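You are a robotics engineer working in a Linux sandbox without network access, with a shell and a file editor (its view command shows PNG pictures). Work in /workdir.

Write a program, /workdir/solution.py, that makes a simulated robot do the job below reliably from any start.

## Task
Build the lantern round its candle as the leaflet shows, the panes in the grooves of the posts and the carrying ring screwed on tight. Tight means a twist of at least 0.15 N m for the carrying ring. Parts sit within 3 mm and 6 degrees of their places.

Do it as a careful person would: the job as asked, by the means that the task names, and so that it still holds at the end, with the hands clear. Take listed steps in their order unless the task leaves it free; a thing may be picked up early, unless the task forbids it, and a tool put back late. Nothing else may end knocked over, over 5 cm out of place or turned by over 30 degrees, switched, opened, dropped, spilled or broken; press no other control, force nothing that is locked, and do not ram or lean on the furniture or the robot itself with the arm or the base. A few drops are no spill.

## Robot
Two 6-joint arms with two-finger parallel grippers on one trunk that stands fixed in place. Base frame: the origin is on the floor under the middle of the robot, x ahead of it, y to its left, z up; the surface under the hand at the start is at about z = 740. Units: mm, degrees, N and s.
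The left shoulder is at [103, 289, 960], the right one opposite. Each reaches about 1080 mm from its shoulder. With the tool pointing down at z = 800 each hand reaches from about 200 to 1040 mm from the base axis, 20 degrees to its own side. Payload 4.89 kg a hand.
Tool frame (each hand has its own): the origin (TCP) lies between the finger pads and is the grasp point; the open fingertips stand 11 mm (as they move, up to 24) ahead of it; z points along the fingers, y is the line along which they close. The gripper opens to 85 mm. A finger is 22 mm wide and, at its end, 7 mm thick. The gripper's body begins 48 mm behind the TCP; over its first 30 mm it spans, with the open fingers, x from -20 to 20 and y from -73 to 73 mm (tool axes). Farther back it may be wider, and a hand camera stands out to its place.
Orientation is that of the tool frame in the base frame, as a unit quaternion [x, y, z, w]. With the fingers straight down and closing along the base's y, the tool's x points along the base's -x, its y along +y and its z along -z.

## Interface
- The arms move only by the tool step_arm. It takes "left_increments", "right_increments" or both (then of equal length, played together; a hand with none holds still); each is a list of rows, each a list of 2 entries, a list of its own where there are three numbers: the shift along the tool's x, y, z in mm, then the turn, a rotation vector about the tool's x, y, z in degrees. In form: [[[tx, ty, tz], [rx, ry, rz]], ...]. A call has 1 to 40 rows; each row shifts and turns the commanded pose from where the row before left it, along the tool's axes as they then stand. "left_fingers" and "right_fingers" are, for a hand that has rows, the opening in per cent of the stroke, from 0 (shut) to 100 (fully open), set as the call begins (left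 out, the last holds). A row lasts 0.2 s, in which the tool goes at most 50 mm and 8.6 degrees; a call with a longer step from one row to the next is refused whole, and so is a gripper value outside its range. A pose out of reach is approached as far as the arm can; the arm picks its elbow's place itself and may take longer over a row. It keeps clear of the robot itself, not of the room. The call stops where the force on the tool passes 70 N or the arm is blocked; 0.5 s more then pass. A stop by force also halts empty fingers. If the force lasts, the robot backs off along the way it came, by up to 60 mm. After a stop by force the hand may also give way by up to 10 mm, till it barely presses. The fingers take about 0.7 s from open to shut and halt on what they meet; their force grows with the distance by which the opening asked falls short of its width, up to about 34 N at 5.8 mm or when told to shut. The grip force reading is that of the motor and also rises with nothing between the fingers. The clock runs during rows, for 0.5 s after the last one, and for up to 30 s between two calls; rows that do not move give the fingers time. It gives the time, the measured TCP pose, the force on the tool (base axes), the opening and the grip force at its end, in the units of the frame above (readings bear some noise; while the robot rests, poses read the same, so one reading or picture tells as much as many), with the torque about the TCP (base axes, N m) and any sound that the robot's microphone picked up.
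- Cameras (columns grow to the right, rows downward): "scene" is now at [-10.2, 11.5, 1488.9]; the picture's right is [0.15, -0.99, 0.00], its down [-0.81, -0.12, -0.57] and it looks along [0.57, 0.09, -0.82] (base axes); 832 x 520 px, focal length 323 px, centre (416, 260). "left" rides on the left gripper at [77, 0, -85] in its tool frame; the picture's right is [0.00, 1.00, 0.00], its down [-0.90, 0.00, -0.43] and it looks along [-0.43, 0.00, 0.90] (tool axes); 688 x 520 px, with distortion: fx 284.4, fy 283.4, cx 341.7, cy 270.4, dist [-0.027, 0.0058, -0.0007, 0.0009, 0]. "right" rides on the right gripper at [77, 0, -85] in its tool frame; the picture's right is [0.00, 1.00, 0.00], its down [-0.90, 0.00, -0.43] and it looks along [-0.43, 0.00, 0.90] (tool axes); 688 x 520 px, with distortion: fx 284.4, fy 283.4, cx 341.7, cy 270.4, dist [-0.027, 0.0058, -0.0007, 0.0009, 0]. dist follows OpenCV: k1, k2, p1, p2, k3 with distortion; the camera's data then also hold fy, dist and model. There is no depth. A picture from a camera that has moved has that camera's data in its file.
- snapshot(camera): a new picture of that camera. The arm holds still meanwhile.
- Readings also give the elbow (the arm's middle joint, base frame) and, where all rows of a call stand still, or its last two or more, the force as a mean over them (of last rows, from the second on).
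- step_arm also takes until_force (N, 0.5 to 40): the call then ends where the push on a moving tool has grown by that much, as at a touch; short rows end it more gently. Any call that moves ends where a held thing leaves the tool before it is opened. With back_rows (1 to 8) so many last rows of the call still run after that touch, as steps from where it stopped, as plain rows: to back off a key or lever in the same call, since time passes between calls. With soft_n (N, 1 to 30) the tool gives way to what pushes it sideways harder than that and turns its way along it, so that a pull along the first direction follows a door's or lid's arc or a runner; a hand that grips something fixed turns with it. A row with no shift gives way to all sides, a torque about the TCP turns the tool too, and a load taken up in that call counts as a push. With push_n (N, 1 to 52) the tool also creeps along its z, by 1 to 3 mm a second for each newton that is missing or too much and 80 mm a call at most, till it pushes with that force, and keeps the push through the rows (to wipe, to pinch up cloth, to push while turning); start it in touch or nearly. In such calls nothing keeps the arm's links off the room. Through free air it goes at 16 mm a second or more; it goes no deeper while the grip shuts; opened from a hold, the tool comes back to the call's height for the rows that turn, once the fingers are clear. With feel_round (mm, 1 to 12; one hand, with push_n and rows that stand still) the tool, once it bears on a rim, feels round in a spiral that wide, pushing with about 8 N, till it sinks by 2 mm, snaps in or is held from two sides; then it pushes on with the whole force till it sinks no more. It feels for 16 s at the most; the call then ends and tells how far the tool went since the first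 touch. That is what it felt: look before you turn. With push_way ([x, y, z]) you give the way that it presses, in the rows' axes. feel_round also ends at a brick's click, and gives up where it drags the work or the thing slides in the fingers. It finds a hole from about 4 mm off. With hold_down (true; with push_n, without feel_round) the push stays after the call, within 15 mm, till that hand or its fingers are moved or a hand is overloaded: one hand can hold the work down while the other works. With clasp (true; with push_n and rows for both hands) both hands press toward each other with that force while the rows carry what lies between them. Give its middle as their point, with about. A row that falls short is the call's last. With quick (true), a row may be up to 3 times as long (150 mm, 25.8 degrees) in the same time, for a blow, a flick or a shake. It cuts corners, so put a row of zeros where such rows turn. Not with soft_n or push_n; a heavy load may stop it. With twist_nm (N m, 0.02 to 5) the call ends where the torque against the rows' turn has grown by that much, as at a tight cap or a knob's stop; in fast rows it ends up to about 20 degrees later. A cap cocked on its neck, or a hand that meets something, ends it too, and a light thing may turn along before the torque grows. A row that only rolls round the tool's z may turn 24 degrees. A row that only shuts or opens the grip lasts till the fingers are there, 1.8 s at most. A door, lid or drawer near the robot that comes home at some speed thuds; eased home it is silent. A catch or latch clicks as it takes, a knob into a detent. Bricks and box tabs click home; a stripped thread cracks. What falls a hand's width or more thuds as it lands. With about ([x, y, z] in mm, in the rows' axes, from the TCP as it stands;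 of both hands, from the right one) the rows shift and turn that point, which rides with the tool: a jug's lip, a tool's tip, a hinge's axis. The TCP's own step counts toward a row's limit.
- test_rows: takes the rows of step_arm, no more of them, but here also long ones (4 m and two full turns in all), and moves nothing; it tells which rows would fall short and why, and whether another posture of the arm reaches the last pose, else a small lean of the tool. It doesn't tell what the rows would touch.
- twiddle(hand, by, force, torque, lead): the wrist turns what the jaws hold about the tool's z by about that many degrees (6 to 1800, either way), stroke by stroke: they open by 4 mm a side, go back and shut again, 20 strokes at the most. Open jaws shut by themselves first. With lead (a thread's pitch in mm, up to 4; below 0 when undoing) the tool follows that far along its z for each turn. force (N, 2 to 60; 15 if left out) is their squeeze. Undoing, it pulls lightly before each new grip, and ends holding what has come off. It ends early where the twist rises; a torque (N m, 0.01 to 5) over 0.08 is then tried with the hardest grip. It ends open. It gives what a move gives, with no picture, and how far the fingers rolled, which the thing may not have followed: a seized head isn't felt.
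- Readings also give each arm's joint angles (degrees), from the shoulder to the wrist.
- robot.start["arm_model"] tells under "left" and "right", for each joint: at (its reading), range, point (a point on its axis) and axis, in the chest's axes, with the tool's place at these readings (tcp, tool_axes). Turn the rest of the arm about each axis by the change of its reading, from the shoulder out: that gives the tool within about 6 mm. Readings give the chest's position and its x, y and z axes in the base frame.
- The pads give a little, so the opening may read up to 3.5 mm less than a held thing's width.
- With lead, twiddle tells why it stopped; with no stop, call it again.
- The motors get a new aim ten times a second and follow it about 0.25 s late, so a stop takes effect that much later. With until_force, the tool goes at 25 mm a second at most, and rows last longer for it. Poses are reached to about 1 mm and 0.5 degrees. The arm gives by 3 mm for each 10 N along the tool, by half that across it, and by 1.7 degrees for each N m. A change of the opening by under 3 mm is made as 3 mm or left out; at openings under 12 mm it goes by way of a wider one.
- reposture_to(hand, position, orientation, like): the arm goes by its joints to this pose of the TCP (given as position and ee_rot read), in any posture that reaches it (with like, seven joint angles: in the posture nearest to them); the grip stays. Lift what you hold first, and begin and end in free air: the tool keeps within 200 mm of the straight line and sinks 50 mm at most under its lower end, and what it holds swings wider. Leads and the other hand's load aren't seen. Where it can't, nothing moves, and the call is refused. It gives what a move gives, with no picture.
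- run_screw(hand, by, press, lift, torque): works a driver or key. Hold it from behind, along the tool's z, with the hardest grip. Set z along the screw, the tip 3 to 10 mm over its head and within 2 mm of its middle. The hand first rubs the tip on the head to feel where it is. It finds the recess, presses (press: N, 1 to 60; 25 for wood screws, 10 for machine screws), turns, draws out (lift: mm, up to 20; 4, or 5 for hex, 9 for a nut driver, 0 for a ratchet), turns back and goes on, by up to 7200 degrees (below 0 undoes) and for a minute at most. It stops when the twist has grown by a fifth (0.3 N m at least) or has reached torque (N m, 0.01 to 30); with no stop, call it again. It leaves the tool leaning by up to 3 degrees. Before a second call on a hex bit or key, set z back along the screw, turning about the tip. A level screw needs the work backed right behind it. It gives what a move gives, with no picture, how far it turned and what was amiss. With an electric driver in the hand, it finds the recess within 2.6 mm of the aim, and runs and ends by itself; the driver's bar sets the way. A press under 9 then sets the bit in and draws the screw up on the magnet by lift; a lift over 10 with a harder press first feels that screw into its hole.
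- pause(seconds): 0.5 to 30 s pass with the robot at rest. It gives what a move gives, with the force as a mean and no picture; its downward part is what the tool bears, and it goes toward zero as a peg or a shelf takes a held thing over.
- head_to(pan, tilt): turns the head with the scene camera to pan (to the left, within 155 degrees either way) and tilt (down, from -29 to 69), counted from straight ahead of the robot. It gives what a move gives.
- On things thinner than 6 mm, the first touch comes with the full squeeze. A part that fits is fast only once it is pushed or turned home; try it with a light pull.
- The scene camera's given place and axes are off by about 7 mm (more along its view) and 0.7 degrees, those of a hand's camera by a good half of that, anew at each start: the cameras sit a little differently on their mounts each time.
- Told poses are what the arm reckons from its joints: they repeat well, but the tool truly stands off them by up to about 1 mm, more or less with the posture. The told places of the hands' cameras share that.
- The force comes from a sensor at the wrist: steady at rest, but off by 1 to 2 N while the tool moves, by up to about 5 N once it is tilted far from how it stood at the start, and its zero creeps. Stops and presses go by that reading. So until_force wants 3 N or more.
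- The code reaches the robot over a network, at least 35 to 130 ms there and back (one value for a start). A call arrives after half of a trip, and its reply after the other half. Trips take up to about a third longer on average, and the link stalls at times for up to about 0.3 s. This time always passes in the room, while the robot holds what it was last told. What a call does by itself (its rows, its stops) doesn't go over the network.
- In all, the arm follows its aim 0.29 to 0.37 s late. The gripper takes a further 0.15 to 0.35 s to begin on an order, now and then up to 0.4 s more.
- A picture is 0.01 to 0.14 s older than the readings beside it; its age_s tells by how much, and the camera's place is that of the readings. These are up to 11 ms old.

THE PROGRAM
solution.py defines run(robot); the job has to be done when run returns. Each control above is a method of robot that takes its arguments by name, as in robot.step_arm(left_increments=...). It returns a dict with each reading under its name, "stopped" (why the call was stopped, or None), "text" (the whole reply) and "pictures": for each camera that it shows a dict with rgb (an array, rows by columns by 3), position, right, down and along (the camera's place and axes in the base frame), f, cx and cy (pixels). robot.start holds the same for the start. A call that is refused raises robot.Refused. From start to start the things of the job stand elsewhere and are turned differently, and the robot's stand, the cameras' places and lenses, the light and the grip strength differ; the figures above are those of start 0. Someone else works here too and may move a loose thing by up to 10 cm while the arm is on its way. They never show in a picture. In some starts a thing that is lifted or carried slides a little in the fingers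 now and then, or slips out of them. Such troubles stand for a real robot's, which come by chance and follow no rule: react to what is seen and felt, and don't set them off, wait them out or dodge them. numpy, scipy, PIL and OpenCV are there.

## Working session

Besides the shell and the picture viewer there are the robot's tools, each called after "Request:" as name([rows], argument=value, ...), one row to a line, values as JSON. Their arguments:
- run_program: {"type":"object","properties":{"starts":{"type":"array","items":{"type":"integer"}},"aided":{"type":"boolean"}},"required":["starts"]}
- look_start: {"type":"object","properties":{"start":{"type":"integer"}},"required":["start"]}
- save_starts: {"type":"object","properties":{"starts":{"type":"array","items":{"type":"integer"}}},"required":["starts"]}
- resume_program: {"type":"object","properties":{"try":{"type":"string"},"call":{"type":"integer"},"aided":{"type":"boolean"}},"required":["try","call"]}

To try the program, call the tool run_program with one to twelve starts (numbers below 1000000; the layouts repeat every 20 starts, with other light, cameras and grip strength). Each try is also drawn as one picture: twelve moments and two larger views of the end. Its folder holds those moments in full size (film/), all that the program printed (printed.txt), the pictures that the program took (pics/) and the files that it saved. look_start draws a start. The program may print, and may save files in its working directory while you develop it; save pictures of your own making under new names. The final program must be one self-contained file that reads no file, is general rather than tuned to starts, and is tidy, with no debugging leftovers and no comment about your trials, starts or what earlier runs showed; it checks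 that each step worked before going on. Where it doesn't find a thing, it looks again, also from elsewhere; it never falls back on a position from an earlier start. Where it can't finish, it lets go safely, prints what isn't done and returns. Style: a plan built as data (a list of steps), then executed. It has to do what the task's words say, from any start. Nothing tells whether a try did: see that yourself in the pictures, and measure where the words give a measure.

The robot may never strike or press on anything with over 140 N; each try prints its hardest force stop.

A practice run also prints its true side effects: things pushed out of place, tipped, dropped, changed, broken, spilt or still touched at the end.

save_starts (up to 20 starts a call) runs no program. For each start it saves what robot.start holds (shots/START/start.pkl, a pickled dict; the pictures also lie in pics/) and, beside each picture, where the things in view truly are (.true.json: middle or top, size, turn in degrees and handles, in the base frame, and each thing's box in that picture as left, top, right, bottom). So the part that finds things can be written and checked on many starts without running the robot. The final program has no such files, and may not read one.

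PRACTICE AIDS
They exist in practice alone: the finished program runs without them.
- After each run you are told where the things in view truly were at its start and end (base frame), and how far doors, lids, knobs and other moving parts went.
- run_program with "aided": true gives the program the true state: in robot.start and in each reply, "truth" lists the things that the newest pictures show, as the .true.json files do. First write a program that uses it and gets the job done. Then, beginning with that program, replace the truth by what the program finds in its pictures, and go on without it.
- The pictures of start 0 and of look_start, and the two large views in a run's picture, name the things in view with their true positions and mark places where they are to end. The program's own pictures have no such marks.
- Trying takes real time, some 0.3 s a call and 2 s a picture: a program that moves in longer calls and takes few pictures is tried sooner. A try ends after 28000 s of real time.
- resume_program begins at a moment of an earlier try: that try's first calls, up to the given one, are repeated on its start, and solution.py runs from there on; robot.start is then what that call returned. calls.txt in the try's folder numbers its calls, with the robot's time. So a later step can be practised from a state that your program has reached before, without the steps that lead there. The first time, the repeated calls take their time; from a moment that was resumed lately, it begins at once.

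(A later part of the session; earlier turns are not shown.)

```bash
cd /workdir; cat src/c_vision.py
```

```text
# ---------------------------------------------------------------- seeing

# Each material's tints as logs of red/green, green/blue and brightness over the table's,
# followed by their spreads.
TINTS = [(GREEN, 0.00, 0.00, -0.05, 0.025, 0.035, 0.28),
         (IRON, 0.095, -0.135, -0.70, 0.03, 0.035, 0.28),
         (IRON, 0.05, -0.05, -1.40, 0.07, 0.09, 0.38),
         (BRASS, 0.27, 0.44, -0.20, 0.06, 0.09, 0.45),
         (BRASS, 0.16, 0.23, -0.30, 0.045, 0.07, 0.35),
         (BRASS, 0.40, 0.70, -0.70, 0.09, 0.17, 0.40),
         (BRASS, 0.14, 0.25, 0.60, 0.07, 0.12, 0.15),
         (WOOD, 0.29, 0.19, -0.15, 0.035, 0.05, 0.30),
         (WOOD, 0.21, 0.09, -0.25, 0.03, 0.035, 0.20),
         (WOOD, 0.28, 0.245, -0.80, 0.02, 0.03, 0.16),
         (WAX, 0.13, 0.005, 0.25, 0.025, 0.035, 0.32),
         (WAX, 0.14, 0.08, -0.45, 0.025, 0.04, 0.30),
         (PAPER, 0.11, -0.085, 0.30, 0.025, 0.025, 0.25)]

# How far a thing may be from its last known pose: along and round x, y and z.
STANDING = (4, 4, 0.03, 0.02, 0.02, 4)
SLOTTED = {POST: (0.8, 0.8, 0.03, 1, 1, 2), PANE: (1, 0.7, 0.03, 2.1, 0.1, 0.5)}
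PROPPED = (10, 10, 1, 0.5, 0.5, 4)
SEATED = (0.5, 0.5, 0.5, 0.15, 0.15, 0.5)
TUMBLED = (3, 3, 3, 3, 3, 3)


@dataclass(eq=False)
class Thing:
    name: str
    shape: Shape
    pose: np.ndarray = field(default_factory=shift)
    found: bool = False
    support: 'Thing' = None
    slack: tuple = STANDING

    @property
    def pivot(self):
        """The point that it tilts round: its foot where it stands in something, else its middle."""
        return self.pose @ shift(*self.foot) if self.support else shift(*self.middle)

    @property
    def foot(self):
        """The lower end of its axis, in its own frame."""
        return self.shape.middle * (1, 1, 1 - np.sign(self.pose[2, 2]))

    @property
    def middle(self):
        return moved(self.pose, self.shape.middle[None])[0]

    @property
    def boxes(self):
        return self.pose @ self.shape.boxes

    def hides(self, eye, points):
        """Which points this thing covers, seen from eye."""
        back = inverse(self.pose)
        eye, points = moved(back, eye[None])[0], moved(back, points)
        near = np.flatnonzero(behind(grown(self.shape.boxes, 3), eye, points))
        hidden = np.zeros(len(points), bool)
        for solid in self.shape.solids:
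            if len(near):
                hidden[near] = solid.hides(eye, points[near])
                near = near[~hidden[near]]
        return hidden


def together(holder, contents):
    """The shape of a holder with the things in it."""
    things = [(inverse(holder.pose) @ thing.pose, thing.shape) for thing in (holder, *contents)]
    return Shape([Solid(solid.colour, moved(pose, solid.points)) for pose, shape in things for solid in shape.solids],
                 np.vstack([pose @ shape.boxes for pose, shape in things]), holder.shape.alike, pitch=5.0)


class Camera:
    """How a camera's true place differs from the told one, and how it shows the table."""

    def __init__(self):
        self.pose = np.eye(4)       # on its mount
        self.offset = np.eye(4)     # of the whole arm that bears it
        self.table_colour = np.array([120.0, 130.0, 115.0])


class Picture:
    def __init__(self, data, camera, covers, bare_table):
        left, _, right = np.linalg.svd(np.array([data['right'], data['down'], data['along']]).T)
        self.told = shift(*data['position'])
        self.told[:3, :3] = left @ right
        self.camera, self.covers, self.trim = camera, covers, np.eye(4)
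        self.focal = np.array([data['f'], data.get('fy', data['f'])])
        self.centre = np.array([data['cx'], data['cy']])
        self.lens = np.array(data.get('dist', np.zeros(5)), float)
        self.rgb = cv2.GaussianBlur(np.asarray(data['rgb'], np.float32), (0, 0), 0.6)
        spots = bare_table(self.eye)
        spots = spots[self.shows(spots)]
        if len(spots) > 40:
            colours = sample(self.rgb, self.project(spots)[None])[0] + 8
            redness = colours[:, 0] / colours[:, 1]
            camera.table_colour = np.median(colours[redness <= np.percentile(redness, 70)], 0)
        self.table_colour = camera.table_colour

    @property
    def pose(self):
        return self.camera.offset @ self.told @ self.camera.pose @ self.trim

    @property
    def eye(self):
        return self.pose[:3, 3]

    @cached_property
    def contrast(self):
        """Brightness and two colour differences, weighted so that a change of material stands out."""
        return self.rgb @ np.float32([[0.5, 2.2, 0], [0.5, -2.2, 1.8], [0.5, 0, -1.8]]) * np.float32(
            130 / self.table_colour[1])

    @cached_property
    def materials(self):
        """For each material, how likely each pixel shows it."""
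        red, green, blue = cv2.split(np.log((self.rgb + 8) / self.table_colour.astype(np.float32)))
        tint = red - green, green - blue, (red + green + blue) / 3
        maps = np.zeros((HOLE + 1, *red.shape), np.float32)
        for material, *row in TINTS:
            distance = sum(((value - mean) / spread) ** 2 for value, mean, spread in zip(tint, row, row[3:]))
            maps[material] = np.maximum(maps[material], (1 + distance / 8) ** -6)
        return maps / (maps.sum(0) + 1e-4)

    def project(self, points):
        pose = self.pose
        seen = (points - pose[:3, 3]) @ pose[:3, :3]
        flat = np.clip(seen[..., :2] / np.maximum(seen[..., 2:], 1e-3), -2, 2)
        x, y = flat[..., 0], flat[..., 1]
        k1, k2, p1, p2, k3 = self.lens
        r = x * x + y * y
        radial = 1 + r * (k1 + r * (k2 + r * k3))
        bent = np.stack([x * radial + 2 * p1 * x * y + p2 * (r + 2 * x * x),
                         y * radial + 2 * p2 * x * y + p1 * (r + 2 * y * y)], -1)
        return bent * self.focal + self.centre

    def rays(self, pixels):
        flat = (np.reshape(pixels, (-1, 1, 2)) - self.centre) / self.focal
        flat = cv2.undistortPoints(flat, np.eye(3), self.lens)[:, 0]
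        return np.c_[flat, np.ones(len(flat))] @ self.pose[:3, :3].T

    def on_level(self, pixels, z):
        """Where the rays through these pixels meet the level z."""
        rays = self.rays(pixels)
        return self.eye + rays * ((z - self.eye[2]) / np.minimum(rays[:, 2], -1e-3))[:, None]

    def shows(self, points):
        """Which points are inside the picture and not behind the robot."""
        pixels = self.project(points)
        inside = ((pixels > 6) & (pixels < np.array(self.rgb.shape[1::-1]) - 7)).all(1)
        inside[inside] = ~behind(self.covers, self.eye, points[inside])
        return inside

    def weights(self, table):
        """How much each pixel counts: nothing behind the robot, little off the table."""
        rows, columns = self.rgb.shape[:2]
        grid = np.stack(np.meshgrid(np.arange(1.5, columns, 4), np.arange(1.5, rows, 4)), -1)
        far = self.eye + 3000 * self.rays(grid)
        weight = ~behind(self.covers, self.eye, far) * np.where(behind(table, self.eye, far), 1, 0.4)
        return cv2.resize(weight.reshape(grid.shape[:2]).astype(np.float32), (columns, rows))

    def evidence(self, material, kinds, known):
        """For each pixel, from -1 to 1, how it speaks for this material of a further thing."""
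        covered, alike = np.zeros((2, *self.rgb.shape[:2]), np.uint8)
        for thing in known:
            for solid in thing.shape.solids:
                points = moved(thing.pose, solid.points)
                if ((points - self.eye) @ self.pose[:3, 2]).min() > 5:
                    outline = cv2.convexHull(self.project(points).round().astype(np.int32))
                    cv2.fillConvexPoly(alike if solid.colour in (material, PAPER) else covered, outline, 1)
        likely = self.materials[material]
        alike = cv2.dilate(alike, np.ones((5, 5), np.uint8))
        against = np.where(covered > 0, 0.3, 1.0).astype(np.float32)
        return likely * (1 - alike) - (1 - 0.2 * likely - 0.8 * self.materials[kinds].sum(0)) * against


def sample(image, pixels):
    """The image's values at pixels, an array of rows by columns by 2; nought outside."""
    return cv2.remap(image, pixels.astype(np.float32), None, cv2.INTER_LINEAR)


def in_sight(picture, points, things):
    seen = picture.shows(points)
    for thing in things:
        seen[seen] = ~thing.hides(picture.eye, points[seen])
    return seen


def visible_edges(picture, thing, others):
    """Points on the thing's edges that the picture should show, with their directions."""
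    at, along, one, other, material = thing.shape.edge
    view = moved(inverse(thing.pose), picture.eye[None]) - at
    facing = [(normal * view).sum(1) > 0 for normal in (one, other)]
    outline = facing[0] != facing[1]
    crease = facing[0] & facing[1] & (((one * other).sum(1) < 0.7) | (material == HOLE))
    which = np.flatnonzero(outline | crease)
    which = which[in_sight(picture, moved(thing.pose, at[which]), {thing, *others})]
    turned = thing.pose[:3, :3].T
    return (moved(thing.pose, at[which]), along[which] @ turned, (one + other)[which] @ turned,
            outline[which], material[which])


def find_edges(picture, edges, reach):
    """For each edge point: pixels per mm across the edge, pixels to the edge seen, its clarity."""
    points, along, outward, outline, material = edges
    pixels = picture.project(points)
    slopes = (picture.project(points[:, None] + 0.1 * np.eye(3)) - pixels[:, None]) / 0.1
    tangent = unit((along[:, :, None] * slopes).sum(1))
    normal = tangent[:, ::-1] * (1, -1)
    normal *= np.where(((outward[:, :, None] * slopes).sum(1) * normal).sum(1) < 0, -1, 1)[:, None]
    steps = np.arange(-np.ceil(2 * reach) - 2, np.ceil(2 * reach) + 2.1, 0.5)
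    lines = pixels[:, None] + steps[:, None] * normal[:, None]
    profile = sum(sample(picture.contrast, lines + k * tangent[:, None]) for k in (-1, 0, 1)) / 3
    rise = length(profile[:, 3:] - profile[:, :-3])
    before, here, after = rise[:, :-2], rise[:, 1:-1], rise[:, 2:]
    peak = (here >= before) & (here > after)
    offsets = steps[1:-4] + 0.75 + 0.25 * peak * (before - after) / np.minimum(before - 2 * here + after, -1e-6)
    clarity = peak * here ** 2 / (here ** 2 + 12.0 ** 2)
    for kind in np.unique(material[outline]):
        some = outline & (material == kind)
        likely = sample(picture.materials[kind], lines[some])
        clarity[some] *= 0.35 + 0.65 * np.clip(1.5 * (likely[:, :-5] - likely[:, 5:]), 0, 1)
    best = (clarity * here ** 0.5 * np.exp(-0.5 * (offsets / reach) ** 2)).argmax(1)
    rows = np.arange(len(points))
    return (slopes * normal[:, None]).sum(2), offsets[rows, best], clarity[rows, best]


class Freedom:
    """How far a thing (round a pivot), a camera or one picture may be off: three mm, three degrees."""

    def __init__(self, item, spread, pivot=None, guess=np.zeros(6)):
        self.item, self.pivot, self.guess = item, pivot, guess
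        self.spread = np.repeat(spread, 6 // len(spread)).astype(float)
        self.first = item.trim if isinstance(item, Picture) else item.pose
        self.apply(guess)

    def apply(self, six):
        if isinstance(self.item, Thing):
            self.item.pose = self.pivot @ nudge(six) @ inverse(self.pivot) @ self.first
        elif isinstance(self.item, Picture):
            self.item.trim = self.first @ nudge(six)
        else:
            self.item.pose = self.first @ nudge(six)

    def slopes(self, picture, thing, points, across):
        """Pixels that each edge point moves across its edge for each of the six."""
        if self.item is thing:
            frame, sign = self.pivot, 1
        elif self.item in (picture, picture.camera):
            frame, sign = picture.pose, -1
        else:
            return np.zeros((len(points), 6))
        lever = np.radians(np.cross(points - frame[:3, 3], across))
        return sign * np.hstack([across @ frame[:3, :3], lever @ frame[:3, :3]])


def fit(pictures, things, freedoms, others=(), reach=3.0):
    """Moves what is free until the things' edges lie on those in the pictures.

    Blur makes an outline look a little wider or narrower, so each has an unknown for that.
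    """
    pairs = list(itertools.product(pictures, things))
    spread = np.concatenate([*[freedom.spread for freedom in freedoms], np.full(len(pairs), 0.4)])
    found = np.concatenate([*[freedom.guess for freedom in freedoms], np.zeros(len(pairs))])
    for stage in (reach, reach, 0.7 * reach, 0.5 * reach, 1.2, 1.0):
        rows = []
        for (picture, thing), own in zip(pairs, np.eye(len(pairs))):
            edges = visible_edges(picture, thing, others)
            if len(edges[0]) > 5:
                across, offsets, clarity = find_edges(picture, edges, stage)
                slopes = np.hstack([freedom.slopes(picture, thing, edges[0], across) for freedom in freedoms])
                trust = clarity * min(1, 100 / len(offsets)) / (0.7 + (0.45 * length(across)) ** 2)
                rows.append(np.c_[slopes, np.outer(edges[3], own), offsets, trust])
        if not rows:
            return
        rows = np.vstack(rows)
        slopes, offsets, trust = rows[:, :-2], rows[:, -2], rows[:, -1]
        step = np.zeros(len(spread))
        for _ in range(4):
            weight = trust / (1 + ((offsets - slopes @ step) / (0.7 * stage)) ** 2) ** 2 / (0.3 + 0.2 * stage) ** 2
            step = np.linalg.solve(slopes.T * weight @ slopes + np.diag(spread ** -2),
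                                   slopes.T * weight @ offsets - found / spread ** 2)
        found[:-len(pairs)] += step[:-len(pairs)]
        for freedom, six in zip(freedoms, found[:-len(pairs)].reshape(-1, 6)):
            freedom.apply(six)


@dataclass
class Marks:
    """From 0 to 1: how a thing's colours show, how much of its outline does, and how clearly."""
    colours: float = 0.0
    outline: float = 0.0
    clarity: float = 0.0

    @property
    def worst(self):
        return min(self.colours, self.outline)

    @property
    def merit(self):
        return self.colours * self.clarity


def agreement(pictures, thing, others):
    """How well the pictures show a thing where it is thought to be."""
    at, normal, material = thing.shape.skin
    at, normal = moved(thing.pose, at), normal @ thing.pose[:3, :3].T
    colours, outlines = [], []
    for picture in pictures:
        seen = (normal * unit(picture.eye - at)).sum(1) > 0.3
        seen[seen] = in_sight(picture, at[seen], {thing, *others})
        columns, rows = picture.project(at[seen]).round().astype(int).T
        colours += list(picture.materials[material[seen], rows, columns])
        edges = visible_edges(picture, thing, others)
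        if edges[3].any():
            _, offsets, clarity = find_edges(picture, edges, 1.5)
            outlines += list((clarity * (np.abs(offsets) < 1.3))[edges[3]])
    if len(colours) < 12 or len(outlines) < 12:
        return Marks()
    return Marks(np.mean(colours), np.minimum(1, np.divide(outlines, 0.3)).mean(), np.mean(outlines))


def polish(pictures, thing, others, slack, pivot, guess=np.zeros(6), reach=3.0):
    """The pose that a thing's edges settle in from a guess, and how well that agrees."""
    trial = replace(thing)
    fit(pictures, [trial], [Freedom(trial, slack, pivot, guess)], others, reach)
    return trial.pose, agreement(pictures, trial, others)


def measure(pictures, thing, others, slack=None, pivot=None, reach=4.0):
    """The thing's best fit near its known pose, from several guesses, and how well that agrees."""
    slack = np.array(thing.slack if slack is None else slack, float)
    pivot = thing.pivot if pivot is None else pivot
    points = moved(inverse(pivot) @ thing.pose, thing.shape.points)
    telling = length(moved(nudge(np.diag(slack)), points) - points).max(1) > 2.5
    guesses = [np.zeros(6)] + [size * six for size in (1.2, -1.2, 2.4, -2.4) for six in np.diag(slack)[telling]]
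    best, best_marks = thing.pose, Marks()
    for guess in guesses:
        pose, marks = polish(pictures, thing, others, slack, pivot, guess, reach)
        if marks.merit > 1.05 * best_marks.merit:
            best, best_marks = pose, marks
        if best_marks.worst > 0.78:
            break
    return best, best_marks


class Search:
    """Looks for a shape by its colours alone, among the things that are known."""

    def __init__(self, pictures, shape, known, table):
        self.pictures, self.shape, self.known, self.table = pictures, shape, known, table
        self.kinds = np.unique(shape.skin[2])
        self.sharp = [{kind: picture.evidence(kind, self.kinds, known) * counts for kind in self.kinds}
                      for picture in pictures for counts in [picture.weights(table)]]
        self.blurred = [{kind: cv2.GaussianBlur(np.maximum(image, -0.3), (0, 0), 3) for kind, image in maps.items()}
                        for maps in self.sharp]

    def score(self, poses, evidence, boxes):
        """How the pictures speak for each pose, less what speaks against it: being in the table or in boxes."""
        at, normal, material = (values[:160] for values in self.shape.skin)
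        weight = np.bincount(material)[material] ** -0.5
        points, total = moved(poses, at), 0.0
        for picture, maps in zip(self.pictures, evidence):
            view = unit(picture.eye - points.mean(1))
            facing = np.maximum((view[:, None] @ poses[:, :3, :3])[:, 0] @ normal.T, 0.05) * weight
            pixels = picture.project(points)
            votes = sum(sample(maps[kind], pixels) * (material == kind) for kind in self.kinds)
            total += 4 * (votes * facing).sum(1) / weight.sum() / len(self.pictures)
        sunk = (points[..., 2] < top(self.table) - 2).mean(1)
        for cuboid in boxes:
            sunk += (np.abs(moved(inverse(cuboid), points)).max(-1) < 1).mean(1)
        off_table = np.abs(moved(inverse(self.table), poses[:, :3, 3]))[:, :2].max(1) > 1
        return total - 3 * sunk - off_table - (poses[:, 2, 2] < -0.6) * (self.shape is CANDLE)

    def climb(self, poses, free, effort, axes=UPRIGHT, boxes=()):
        """Improves the best of the poses by random steps along and round the free axes; the best first."""
        shape = self.shape
        scores = np.concatenate([self.score(some, self.blurred, boxes) for some in np.array_split(poses, 6)])
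        chains = distinct(shape, poses[np.argsort(-scores)], effort)
        free = np.multiply(free, np.repeat([1, 60 / shape.radius], 3))
        for size in np.geomspace(10, 0.5, effort):
            steps = RANDOM.normal(0, size, (len(chains), 32, 6)) * free * (RANDOM.random((len(chains), 32, 6)) < 0.6)
            steps[:, 0] = 0
            pivots = np.tile(axes, (len(chains), 1, 1, 1))
            pivots[..., :3, 3] = moved(chains, shape.middle[None])
            tried = pivots @ nudge(steps) @ inverse(pivots) @ chains[:, None]
            scores = self.score(tried.reshape(-1, 4, 4), self.blurred if size > 3 else self.sharp, boxes)
            scores = scores.reshape(len(chains), -1)
            chains = tried[np.arange(len(chains)), scores.argmax(1)]
        best = scores.max(1)
        order = np.argsort(-best)
        return distinct(shape, chains[order[best[order] > max(0.08, 0.5 * best.max())]], 5, 6.0)

    def strewn(self, rests, count, tilt=0):
        """Poses at rest, or tilted and raised from there, wherever the pictures show the main colour."""
        poses = nudge(RANDOM.uniform(-180, 180, (count, 1)) * np.eye(6)[5]) @ RANDOM.choice(rests, count)
        if tilt:
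            lowest = moved(poses, self.shape.points)[..., 2].min(1) + RANDOM.exponential(20, count)
            poses = nudge(RANDOM.normal(0, tilt, (count, 6)) * (0, 0, 0, 1, 1, 0)) @ poses
            poses[:, 2, 3] += lowest - moved(poses, self.shape.points)[..., 2].min(1)
        poses[:, 2, 3] += top(self.table)
        at, _, material = self.shape.skin
        main = np.bincount(material).argmax()
        anchors = moved(poses, RANDOM.choice(at[material == main], (count, 1)))[:, 0]
        for k, (picture, maps) in enumerate(zip(self.pictures, self.sharp)):
            pixels, some = np.argwhere(maps[main] > 0.5)[:, ::-1], slice(k, None, len(self.pictures))
            if len(pixels):
                spots = picture.on_level(RANDOM.choice(pixels, len(anchors[some])), anchors[some, 2])
                poses[some, :2, 3] += (spots - anchors[some])[:, :2]
        return poses

    def at_rest(self, rests):
        """Likely poses on the table."""
        return self.climb(self.strewn(rests, 3000), (1, 1, 0, 0, 0, 1), 12)

    def tumbled(self, rests):
        """Likely poses of a thing that may lie or lean on others."""
        boxes = [cuboid for thing in self.known if len(thing.shape.solids) < 5 or thing.shape is BASE
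                 for cuboid in grown(thing.boxes, -1.5)]
        return self.climb(self.strewn(rests, 12000, 25), np.ones(6), 24, boxes=boxes)

    def in_hand(self, tool, hold):
        """Likely poses of a held thing that may have slid and swung, but still lies between the pads."""
        moves = RANDOM.normal(0, (5, 0, 6, 0, 11, 0), (3000, 6))
        moves[:, :3] -= RANDOM.uniform(0, 45, (3000, 1)) ** 2 / 45 * tool[2, :3] * (1, 0, 1)
        poses = self.climb(tool @ nudge(moves) @ hold, (0.5, 0, 0.5, 0, 0.5, 0), 10, tool)
        x, _, z = moved(inverse(tool) @ poses, self.shape.skin[0]).T
        return poses[((np.abs(x) < 12) & (np.abs(z) < 25)).any(0)]


def distinct(shape, poses, count, apart=14.0):
    """The first so many poses that fill different room."""
    probes = moved(poses[:600], shape.skin[0][:100])
    kept = []
    for k, points in enumerate(probes):
        if all(length(points[:20, None] - probes[j]).min(1).max() > apart + shape.radius / 8 for j in kept):
            kept.append(k)
        if len(kept) == count:
            break
    return poses[kept]
```

```bash
cd /workdir; cat src/d_motion.py
```

```text
# ---------------------------------------------------------------- the arms

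STROKE = 85.0
CAMERA = shift(77, 0, -85) @ turn(y=-25.5) @ turn(z=90)
UPPER_ARM, FOREARM, WRIST_OFFSET, WRIST_LINK, HAND_LENGTH = 425.0, 392.2, 134.0, 99.7, 242.0
LITTER = 190.0    # the most that a lost part may stand over the table
SAG = 34.0        # how far a carried part may slide down in the fingers
PARKING = [(400, 520, 1120), (330, 700, 1120), (130, 720, 1150)]
STILL = [[0.0, 0.0, 0.0], [0.0, 0.0, 0.0]]


def fingertip(opening):
    """How far the fingertips stand ahead of the TCP."""
    return np.sqrt(57.0 ** 2 - (opening / 2 - 5.5) ** 2) - 33.0


def hand_boxes(opening):
    """The gripper in the tool frame; the last box is its camera."""
    inner, tip = opening / 2, fingertip(opening)
    knuckle = np.array([0, inner + 19, tip - 47])
    pivot = np.array([0, 50 + opening / 12, -66 - opening / 4])
    finger = np.array([box((-11, 11), (inner, inner + 7.5), (tip - 38, tip)),
                       box((-14, 14), (inner + 2, inner + 15), (tip - 52, tip - 29)),
                       beam(knuckle, pivot, np.array([1.0, 0, 0]), 25, 39)])
    return np.array([*finger, *turn(z=180) @ finger, centred(40, 84, (-80, -54)), centred(76, 84, (-145, -72)),
                     box((-58, -30), (-19, 19), (-128, -81)), box((30, 102), (-23, 23), (-130, -70))])


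def edge_on(watcher, worker):
    """From 0 up: how much too flatly one hand's camera sees the plane between the other's fingers."""
    return np.maximum(0, 0.6 - np.abs(unit((watcher @ CAMERA - worker)[..., :3, 3]) @ worker[:3, 1]))


def swept(start, end, fractions, extra_turns=0):
    """Poses between two tool poses; the roll round the tool may take the long way."""
    relative = inverse(start) @ end
    lean = unit(np.cross(UP, relative[:3, 2])) * angle(UP, relative[:3, 2])
    roll = heading((turn(*-lean) @ relative)[:3, 0]) + 360 * extra_turns
    poses = np.array([start @ turn(*lean * f) @ turn(z=roll * f) for f in fractions])
    poses[:, :3, 3] = start[:3, 3] + np.outer(fractions, end[:3, 3] - start[:3, 3])
    return poses


def eased(rows):
    """Fractions of a move that takes at least so many rows, gentle at both ends."""
    count = int(np.ceil(rows)) + 2
    paces = np.minimum(3, np.minimum(np.arange(1, count + 1), np.arange(count, 0, -1)))
    return np.cumsum(paces) / paces.sum()


class Arm:
    def __init__(self, bench, name):
        self.bench, self.name, self.camera = bench, name, Camera()
        self.side = 1 if name == 'left' else -1
        model = bench.robot.start['arm_model'][name]
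        self.shoulder = np.add(model['point'][0], bench.readings['chest position'])
        self.parking = np.array([shift(x, y * self.side, z) @ DOWN for x, y, z in PARKING])
        self.aim = self.pose
        self.load = self.hold = self.held_width = None

    def reading(self, key):
        return np.array(self.bench.readings[f'{self.name}_{key}'], float)

    @property
    def pose(self):
        pose = shift(*self.reading('position'))
        pose[:3, :3] = Rotation.from_quat(self.reading('ee_rot')).as_matrix()
        return self.camera.offset @ pose

    @property
    def opening(self):
        return float(np.clip(self.reading('opening'), 0, STROKE))

    @property
    def other(self):
        return next(arm for arm in self.bench.arms if arm is not self)

    def posture(self, poses):
        """For tool poses: whether each is within easy reach, the last joint, the links' boxes."""
        x, z = poses[..., :3, 0], poses[..., :3, 2]
        wrist = poses[..., :3, 3] - HAND_LENGTH * z
        out = wrist - self.shoulder
        radius = np.maximum(length(out[..., :2]), WRIST_OFFSET)
        swing = np.arctan2(out[..., 1], out[..., 0]) + self.side * np.arcsin(WRIST_OFFSET / radius)
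        ahead = np.stack([np.cos(swing), np.sin(swing), 0 * swing], -1)
        normal = np.cross(UP, ahead)
        inward = -self.side * normal
        link = unit(np.cross(z, normal))
        bend = wrist - WRIST_LINK * link
        far, high = ((bend - self.shoulder) * ahead).sum(-1), bend[..., 2] - self.shoulder[2]
        fold = np.arccos(np.clip((far ** 2 + high ** 2 - UPPER_ARM ** 2 - FOREARM ** 2)
                                 / (2 * UPPER_ARM * FOREARM), -1, 1))
        lift = np.arctan2(far, high) - np.arctan2(FOREARM * np.sin(fold), UPPER_ARM + FOREARM * np.cos(fold))
        droop = np.degrees(lift + fold - np.arctan2(-link[..., 2], (link * ahead).sum(-1)))
        roll = np.degrees(np.arctan2((np.cross(x, link) * z).sum(-1), -(x * link).sum(-1)))
        easy = ((radius > 230) & (np.abs(self.side * np.degrees(swing) - 27) < 82) & (np.degrees(lift) < 70)
                & (np.abs(np.degrees(fold) - 90) < 64) & (np.abs(droop - 105) < 115)
                & (np.abs((z * normal).sum(-1)) < 0.9) & (np.abs(roll) < 170))
        elbow = self.shoulder + UPPER_ARM * (np.sin(lift)[..., None] * ahead + np.cos(lift)[..., None] * UP)
        links = [beam(self.shoulder + 138 * inward, elbow + 138 * inward, normal, 120),
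                 beam(elbow - 70 * inward, elbow + 210 * inward, ahead, 125),
                 beam(elbow + 7 * inward, bend - 127 * inward, normal, 100),
                 beam(bend - 185 * inward, bend, link, 90),
                 beam(bend - 60 * link, wrist, normal, 86),
                 beam(wrist - 60 * z, wrist + 100 * z, link, 80)]
        return easy, roll, grown(np.stack(links, -3), 8)

    def body(self, poses, opening=None, load=None):
        """Boxes round the arm and hand at these tool poses, and round a load, also as it would hang lower."""
        hand = hand_boxes(self.opening if opening is None else opening)
        boxes = [self.posture(poses)[2], poses[..., None, :, :] @ hand]
        if load is not None:
            boxes += [shift(z=-sag) @ poses[..., None, :, :] @ load for sag in (0, SAG)]
        return np.concatenate(boxes, -3)

    def room(self, poses, opening=None, load=None, ignore=(), keep_off=()):
        """The clearance of the arm at each pose; -99 out of reach."""
        easy = self.posture(poses)[0]
        gaps = np.full(len(poses), -99.0)
        if easy.any():
            movers = self.body(poses[easy], opening, load)
            fixed = np.vstack([self.bench.obstacles(self, ignore), np.reshape(keep_off, (-1, 4, 4))])
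            gaps[easy] = np.concatenate([clearance(movers[k:k + 200], fixed) for k in range(0, len(movers), 200)])
        return gaps

    def carried(self):
        """The boxes of the held part in the tool frame."""
        return self.hold @ self.load.shape.boxes if self.load else None

    # ---- moving

    def play(self, path, opening=None, rest=0, **guard):
        """Plays tool poses as rows; tells why they were stopped, if they were."""
        steps = inverse(np.array([self.aim, *path[:-1]])) @ path
        rows = [[step[:3, 3].tolist(), rotation_vector(step).tolist()] for step in steps] + [STILL] * rest
        if opening is not None:
            guard[f'{self.name}_fingers'] = float(np.clip(100 * opening / STROKE, 0, 100))
        for first in range(0, len(rows), 40):
            reply = self.bench.call('step_arm', **{f'{self.name}_increments': rows[first:first + 40]}, **guard)
            if reply['stopped'] or 'out of reach' in reply['text']:
                return reply['stopped'] or 'its aim is out of reach'
        return None

    def follow(self, path, opening=None, rest=0, **guard):
        """Moves along tool poses; tells whether the guard ended the move."""
        self.check_load()
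        begin, stopped = self.aim, self.play(path, opening, rest, **guard)
        felt = bool(stopped and guard and 'out of reach' not in stopped)
        self.aim = self.nearest(begin, path[-1]) if felt else self.pose if stopped else path[-1]
        if not stopped and not guard and length(self.reading('wrist_force')) > 25:
            self.retrace(begin, path)
            stopped = 'it pressed on something'
        if not stopped and self.astray() > 1:
            self.play(self.aim[None], rest=3)
        astray = self.astray()
        if astray > 1:
            self.aim = self.pose
        self.check_load(stopped)
        if stopped and not felt or not stopped and astray > 3:
            raise Trouble(f'the {self.name} arm was stopped: {stopped or "it fell short"}')
        return felt

    def astray(self):
        """How far the tool is off its aim; up to 1 is usual."""
        error = inverse(self.aim) @ self.pose
        return max(length(error[:3, 3]) / 3.5, length(rotation_vector(error)) / 2)

    def retrace(self, begin, path):
        """Backs along the path to well before where the tool is held up."""
        back = np.array([*path[::-1], begin])
        reached = length(back[:, :3, 3] - self.pose[:3, 3]).argmin()
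        far = reached + np.argmax(np.append(length(back[reached:-1, :3, 3] - self.pose[:3, 3]) > 25, True))
        self.aim = self.pose if self.play(back[:far + 1]) else back[far]

    def nearest(self, begin, end):
        """Where the aim stays on a straight move that was ended early."""
        way = end[:3, 3] - begin[:3, 3]
        if length(rotation_vector(inverse(begin) @ end)) > 2:
            return self.pose
        done = (self.pose[:3, 3] - begin[:3, 3]) @ way / max(way @ way, 1e-9)
        return swept(begin, end, [done])[0]

    def check_load(self, stopped=None):
        if self.load is None:
            return
        self.load.pose = self.pose @ self.hold
        if 'left the tool' in (stopped or '') or self.opening < self.held_width - 3:
            lost, self.load, self.aim = self.load, None, self.pose
            lost.found = False
            raise Trouble(f'the {lost.name} slipped out of the fingers')

    def leg(self, start, end, pace):
        """A straight move at pace mm a row, rolling the way that the last joint allows."""
        for extra_turns in (0, 1, -1):
            coarse = swept(start, end, np.linspace(0, 1, 9), extra_turns)
            if np.abs(np.diff(self.posture(coarse)[1])).max() < 120:
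                break
        turned = length(rotation_vector(inverse(coarse[:-1]) @ coarse[1:])).sum()
        rows = max(length(end[:3, 3] - start[:3, 3]) / pace, turned / 8.0)
        return swept(start, end, eased(rows), extra_turns)

    def line(self, goal, pace=15.0, opening=None, rest=0):
        self.follow(self.leg(self.aim, goal, pace), opening, rest)

    def feel(self, goal, force, pace=3.0):
        """Moves straight toward goal till the push grows by force; tells whether it did."""
        rows = int(length(goal[:3, 3] - self.aim[:3, 3]) / pace) + 1
        return self.follow(swept(self.aim, goal, np.arange(1, rows + 1) / rows), until_force=force)

    def grip(self, opening):
        self.follow(self.aim[None], opening)

    def route(self, goal, opening=None):
        """The shortest clear way to goal among straight ones with a few corners.

        Near the ends each piece of the arm may be as close to each obstacle as it is there.
        """
        load, opening, fixed = self.carried(), max(self.opening, opening or 0), self.bench.obstacles(self)
        ends = self.body(np.array([self.aim, goal]), opening, load)
        snug = np.minimum(separations(ends, fixed), 8) - 1
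        strained = not self.posture(self.aim)[0]

        def clear(poses):
            boxes = self.body(poses, opening, load)
            away = np.maximum(length(boxes[:, None, :, :3, 3] - ends[:, :, :3, 3]) - 60, 0)
            return ((self.posture(poses)[0] | strained & (away[:, 0].max(1) == 0)).all()
                    and (separations(boxes, fixed) >= np.minimum(16, (snug + away[..., None] / 6).min(1))).all())

        for stops in detours(self.aim, goal) if snug[1].min() > -5 and self.posture(goal)[0] else ():
            path = np.vstack([self.leg(a, b, 25.0 if self.load else 40.0)
                              for a, b in itertools.pairwise([self.aim, *stops, goal])])
            if clear(path[2::5]) and clear(path) and clear(
                    np.array([swept(a, b, [0.5])[0] for a, b in itertools.pairwise(path)])):
                return path
        raise Trouble(f'the {self.name} arm finds no clear way')

    def travel(self, goal, opening=None, **guard):
        """Goes to goal round all that is known; the other arm makes way if need be."""
        try:
            path = self.route(goal, opening)
        except Trouble:
            self.other.park(self.body(swept(self.aim, goal, np.linspace(0, 1, 6))))
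            path = self.route(goal, opening)
        if self.follow(path, opening, rest=1, **guard):
            self.line(self.aim @ shift(z=-20))
            raise Trouble(f'the {self.name} hand met something')
        self.aim = swept(self.aim, self.pose, [0.25])[0]
        if length(self.aim[:3, 3] - goal[:3, 3]) > 1.5:
            self.line(goal, rest=1)

    def settle(self, goal, spot):
        """Goes to goal and trims the aim till the spot of the tool frame stands where it should."""
        self.line(goal, 8.0)
        for _ in range(3):
            error = (moved(goal, spot[None]) - moved(self.pose, spot[None]))[0]
            if np.abs(error[:2]).max() < 0.55:
                break
            self.follow((shift(*error) @ self.aim)[None])

    def rise(self):
        """Lifts the hand, feeling its way, till it is above all that may lie on the table."""
        boxes = [*self.aim @ hand_boxes(self.opening), *(self.load.boxes if self.load else ())]
        lift = self.bench.level + LITTER + 15 - bottom(boxes)
        if lift > 5:
            ways = np.vstack([UP, circle(0.25, 1, 8), circle(0.6, 1, 8)])
            paths = np.array([[shift(*lift * share * way) @ self.aim for share in (0.15, 0.3, 0.5, 0.75, 1)]
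                              for way in ways])
            gaps = self.room(paths.reshape(-1, 4, 4), load=self.carried()).reshape(len(ways), -1).min(1)
            with suppress(Trouble):
                self.feel(paths[np.minimum(gaps, 3).argmax(), -1], 12, 5.0)

    def park(self, keep_off=(), second=False):
        """Goes to the first of its waiting places that is clear; the other arm goes first if it is in the way."""
        room = self.room(self.parking, STROKE, self.carried(), keep_off=keep_off)
        there = length((self.parking - self.aim)[:, :3, 3]) < 5
        best, opening = (np.minimum(room, 30) + 5 * there).argmax(), None if self.load else STROKE
        if there[best]:
            return
        try:
            path = self.route(self.parking[best], opening)
        except Trouble:
            if second:
                raise
            self.other.park(second=True)
            path = self.route(self.parking[best], opening)
        self.follow(path, opening)


def detours(start, goal):
    """Lists of corner poses between start and goal, the short and low ones first."""
    def at_height(pose, z):
        return [shift(z=z - pose[2, 3]) @ pose] if z > pose[2, 3] + 5 else []

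    def cost(stops):
        points = np.array([pose[:3, 3] for pose in (start, *stops, goal)])
        return length(np.diff(points, axis=0)).sum() + 25 * len(stops)

    def beside(pose):
        return shift(*RANDOM.normal(0, 25, 2), RANDOM.uniform(0, 40)) @ pose if RANDOM.random() < 0.4 else pose

    heights = sorted({start[2, 3] + rise for rise in (0, 25, 60, 110, 170, 250, 340)}
                     | {goal[2, 3] + rise for rise in (0, 25, 60, 110)})
    ways = [[]] + [at_height(start, z) + at_height(goal, z) for z in heights]
    for z in RANDOM.choice(heights, 300):
        corner = (start, goal)[RANDOM.integers(2)].copy()
        mix = RANDOM.uniform(-0.1, 1.1)
        corner[:2, 3] = mix * start[:2, 3] + (1 - mix) * goal[:2, 3] + RANDOM.normal(0, 80, 2)
        corner[2, 3] = z
        first, last = beside(start), beside(goal)
        stops = [first, *at_height(first, z), *[corner] * (RANDOM.random() < 0.7), *at_height(last, z), last]
        ways.append([stop for stop in stops if stop is not start and stop is not goal])
    return sorted(ways, key=cost)
```

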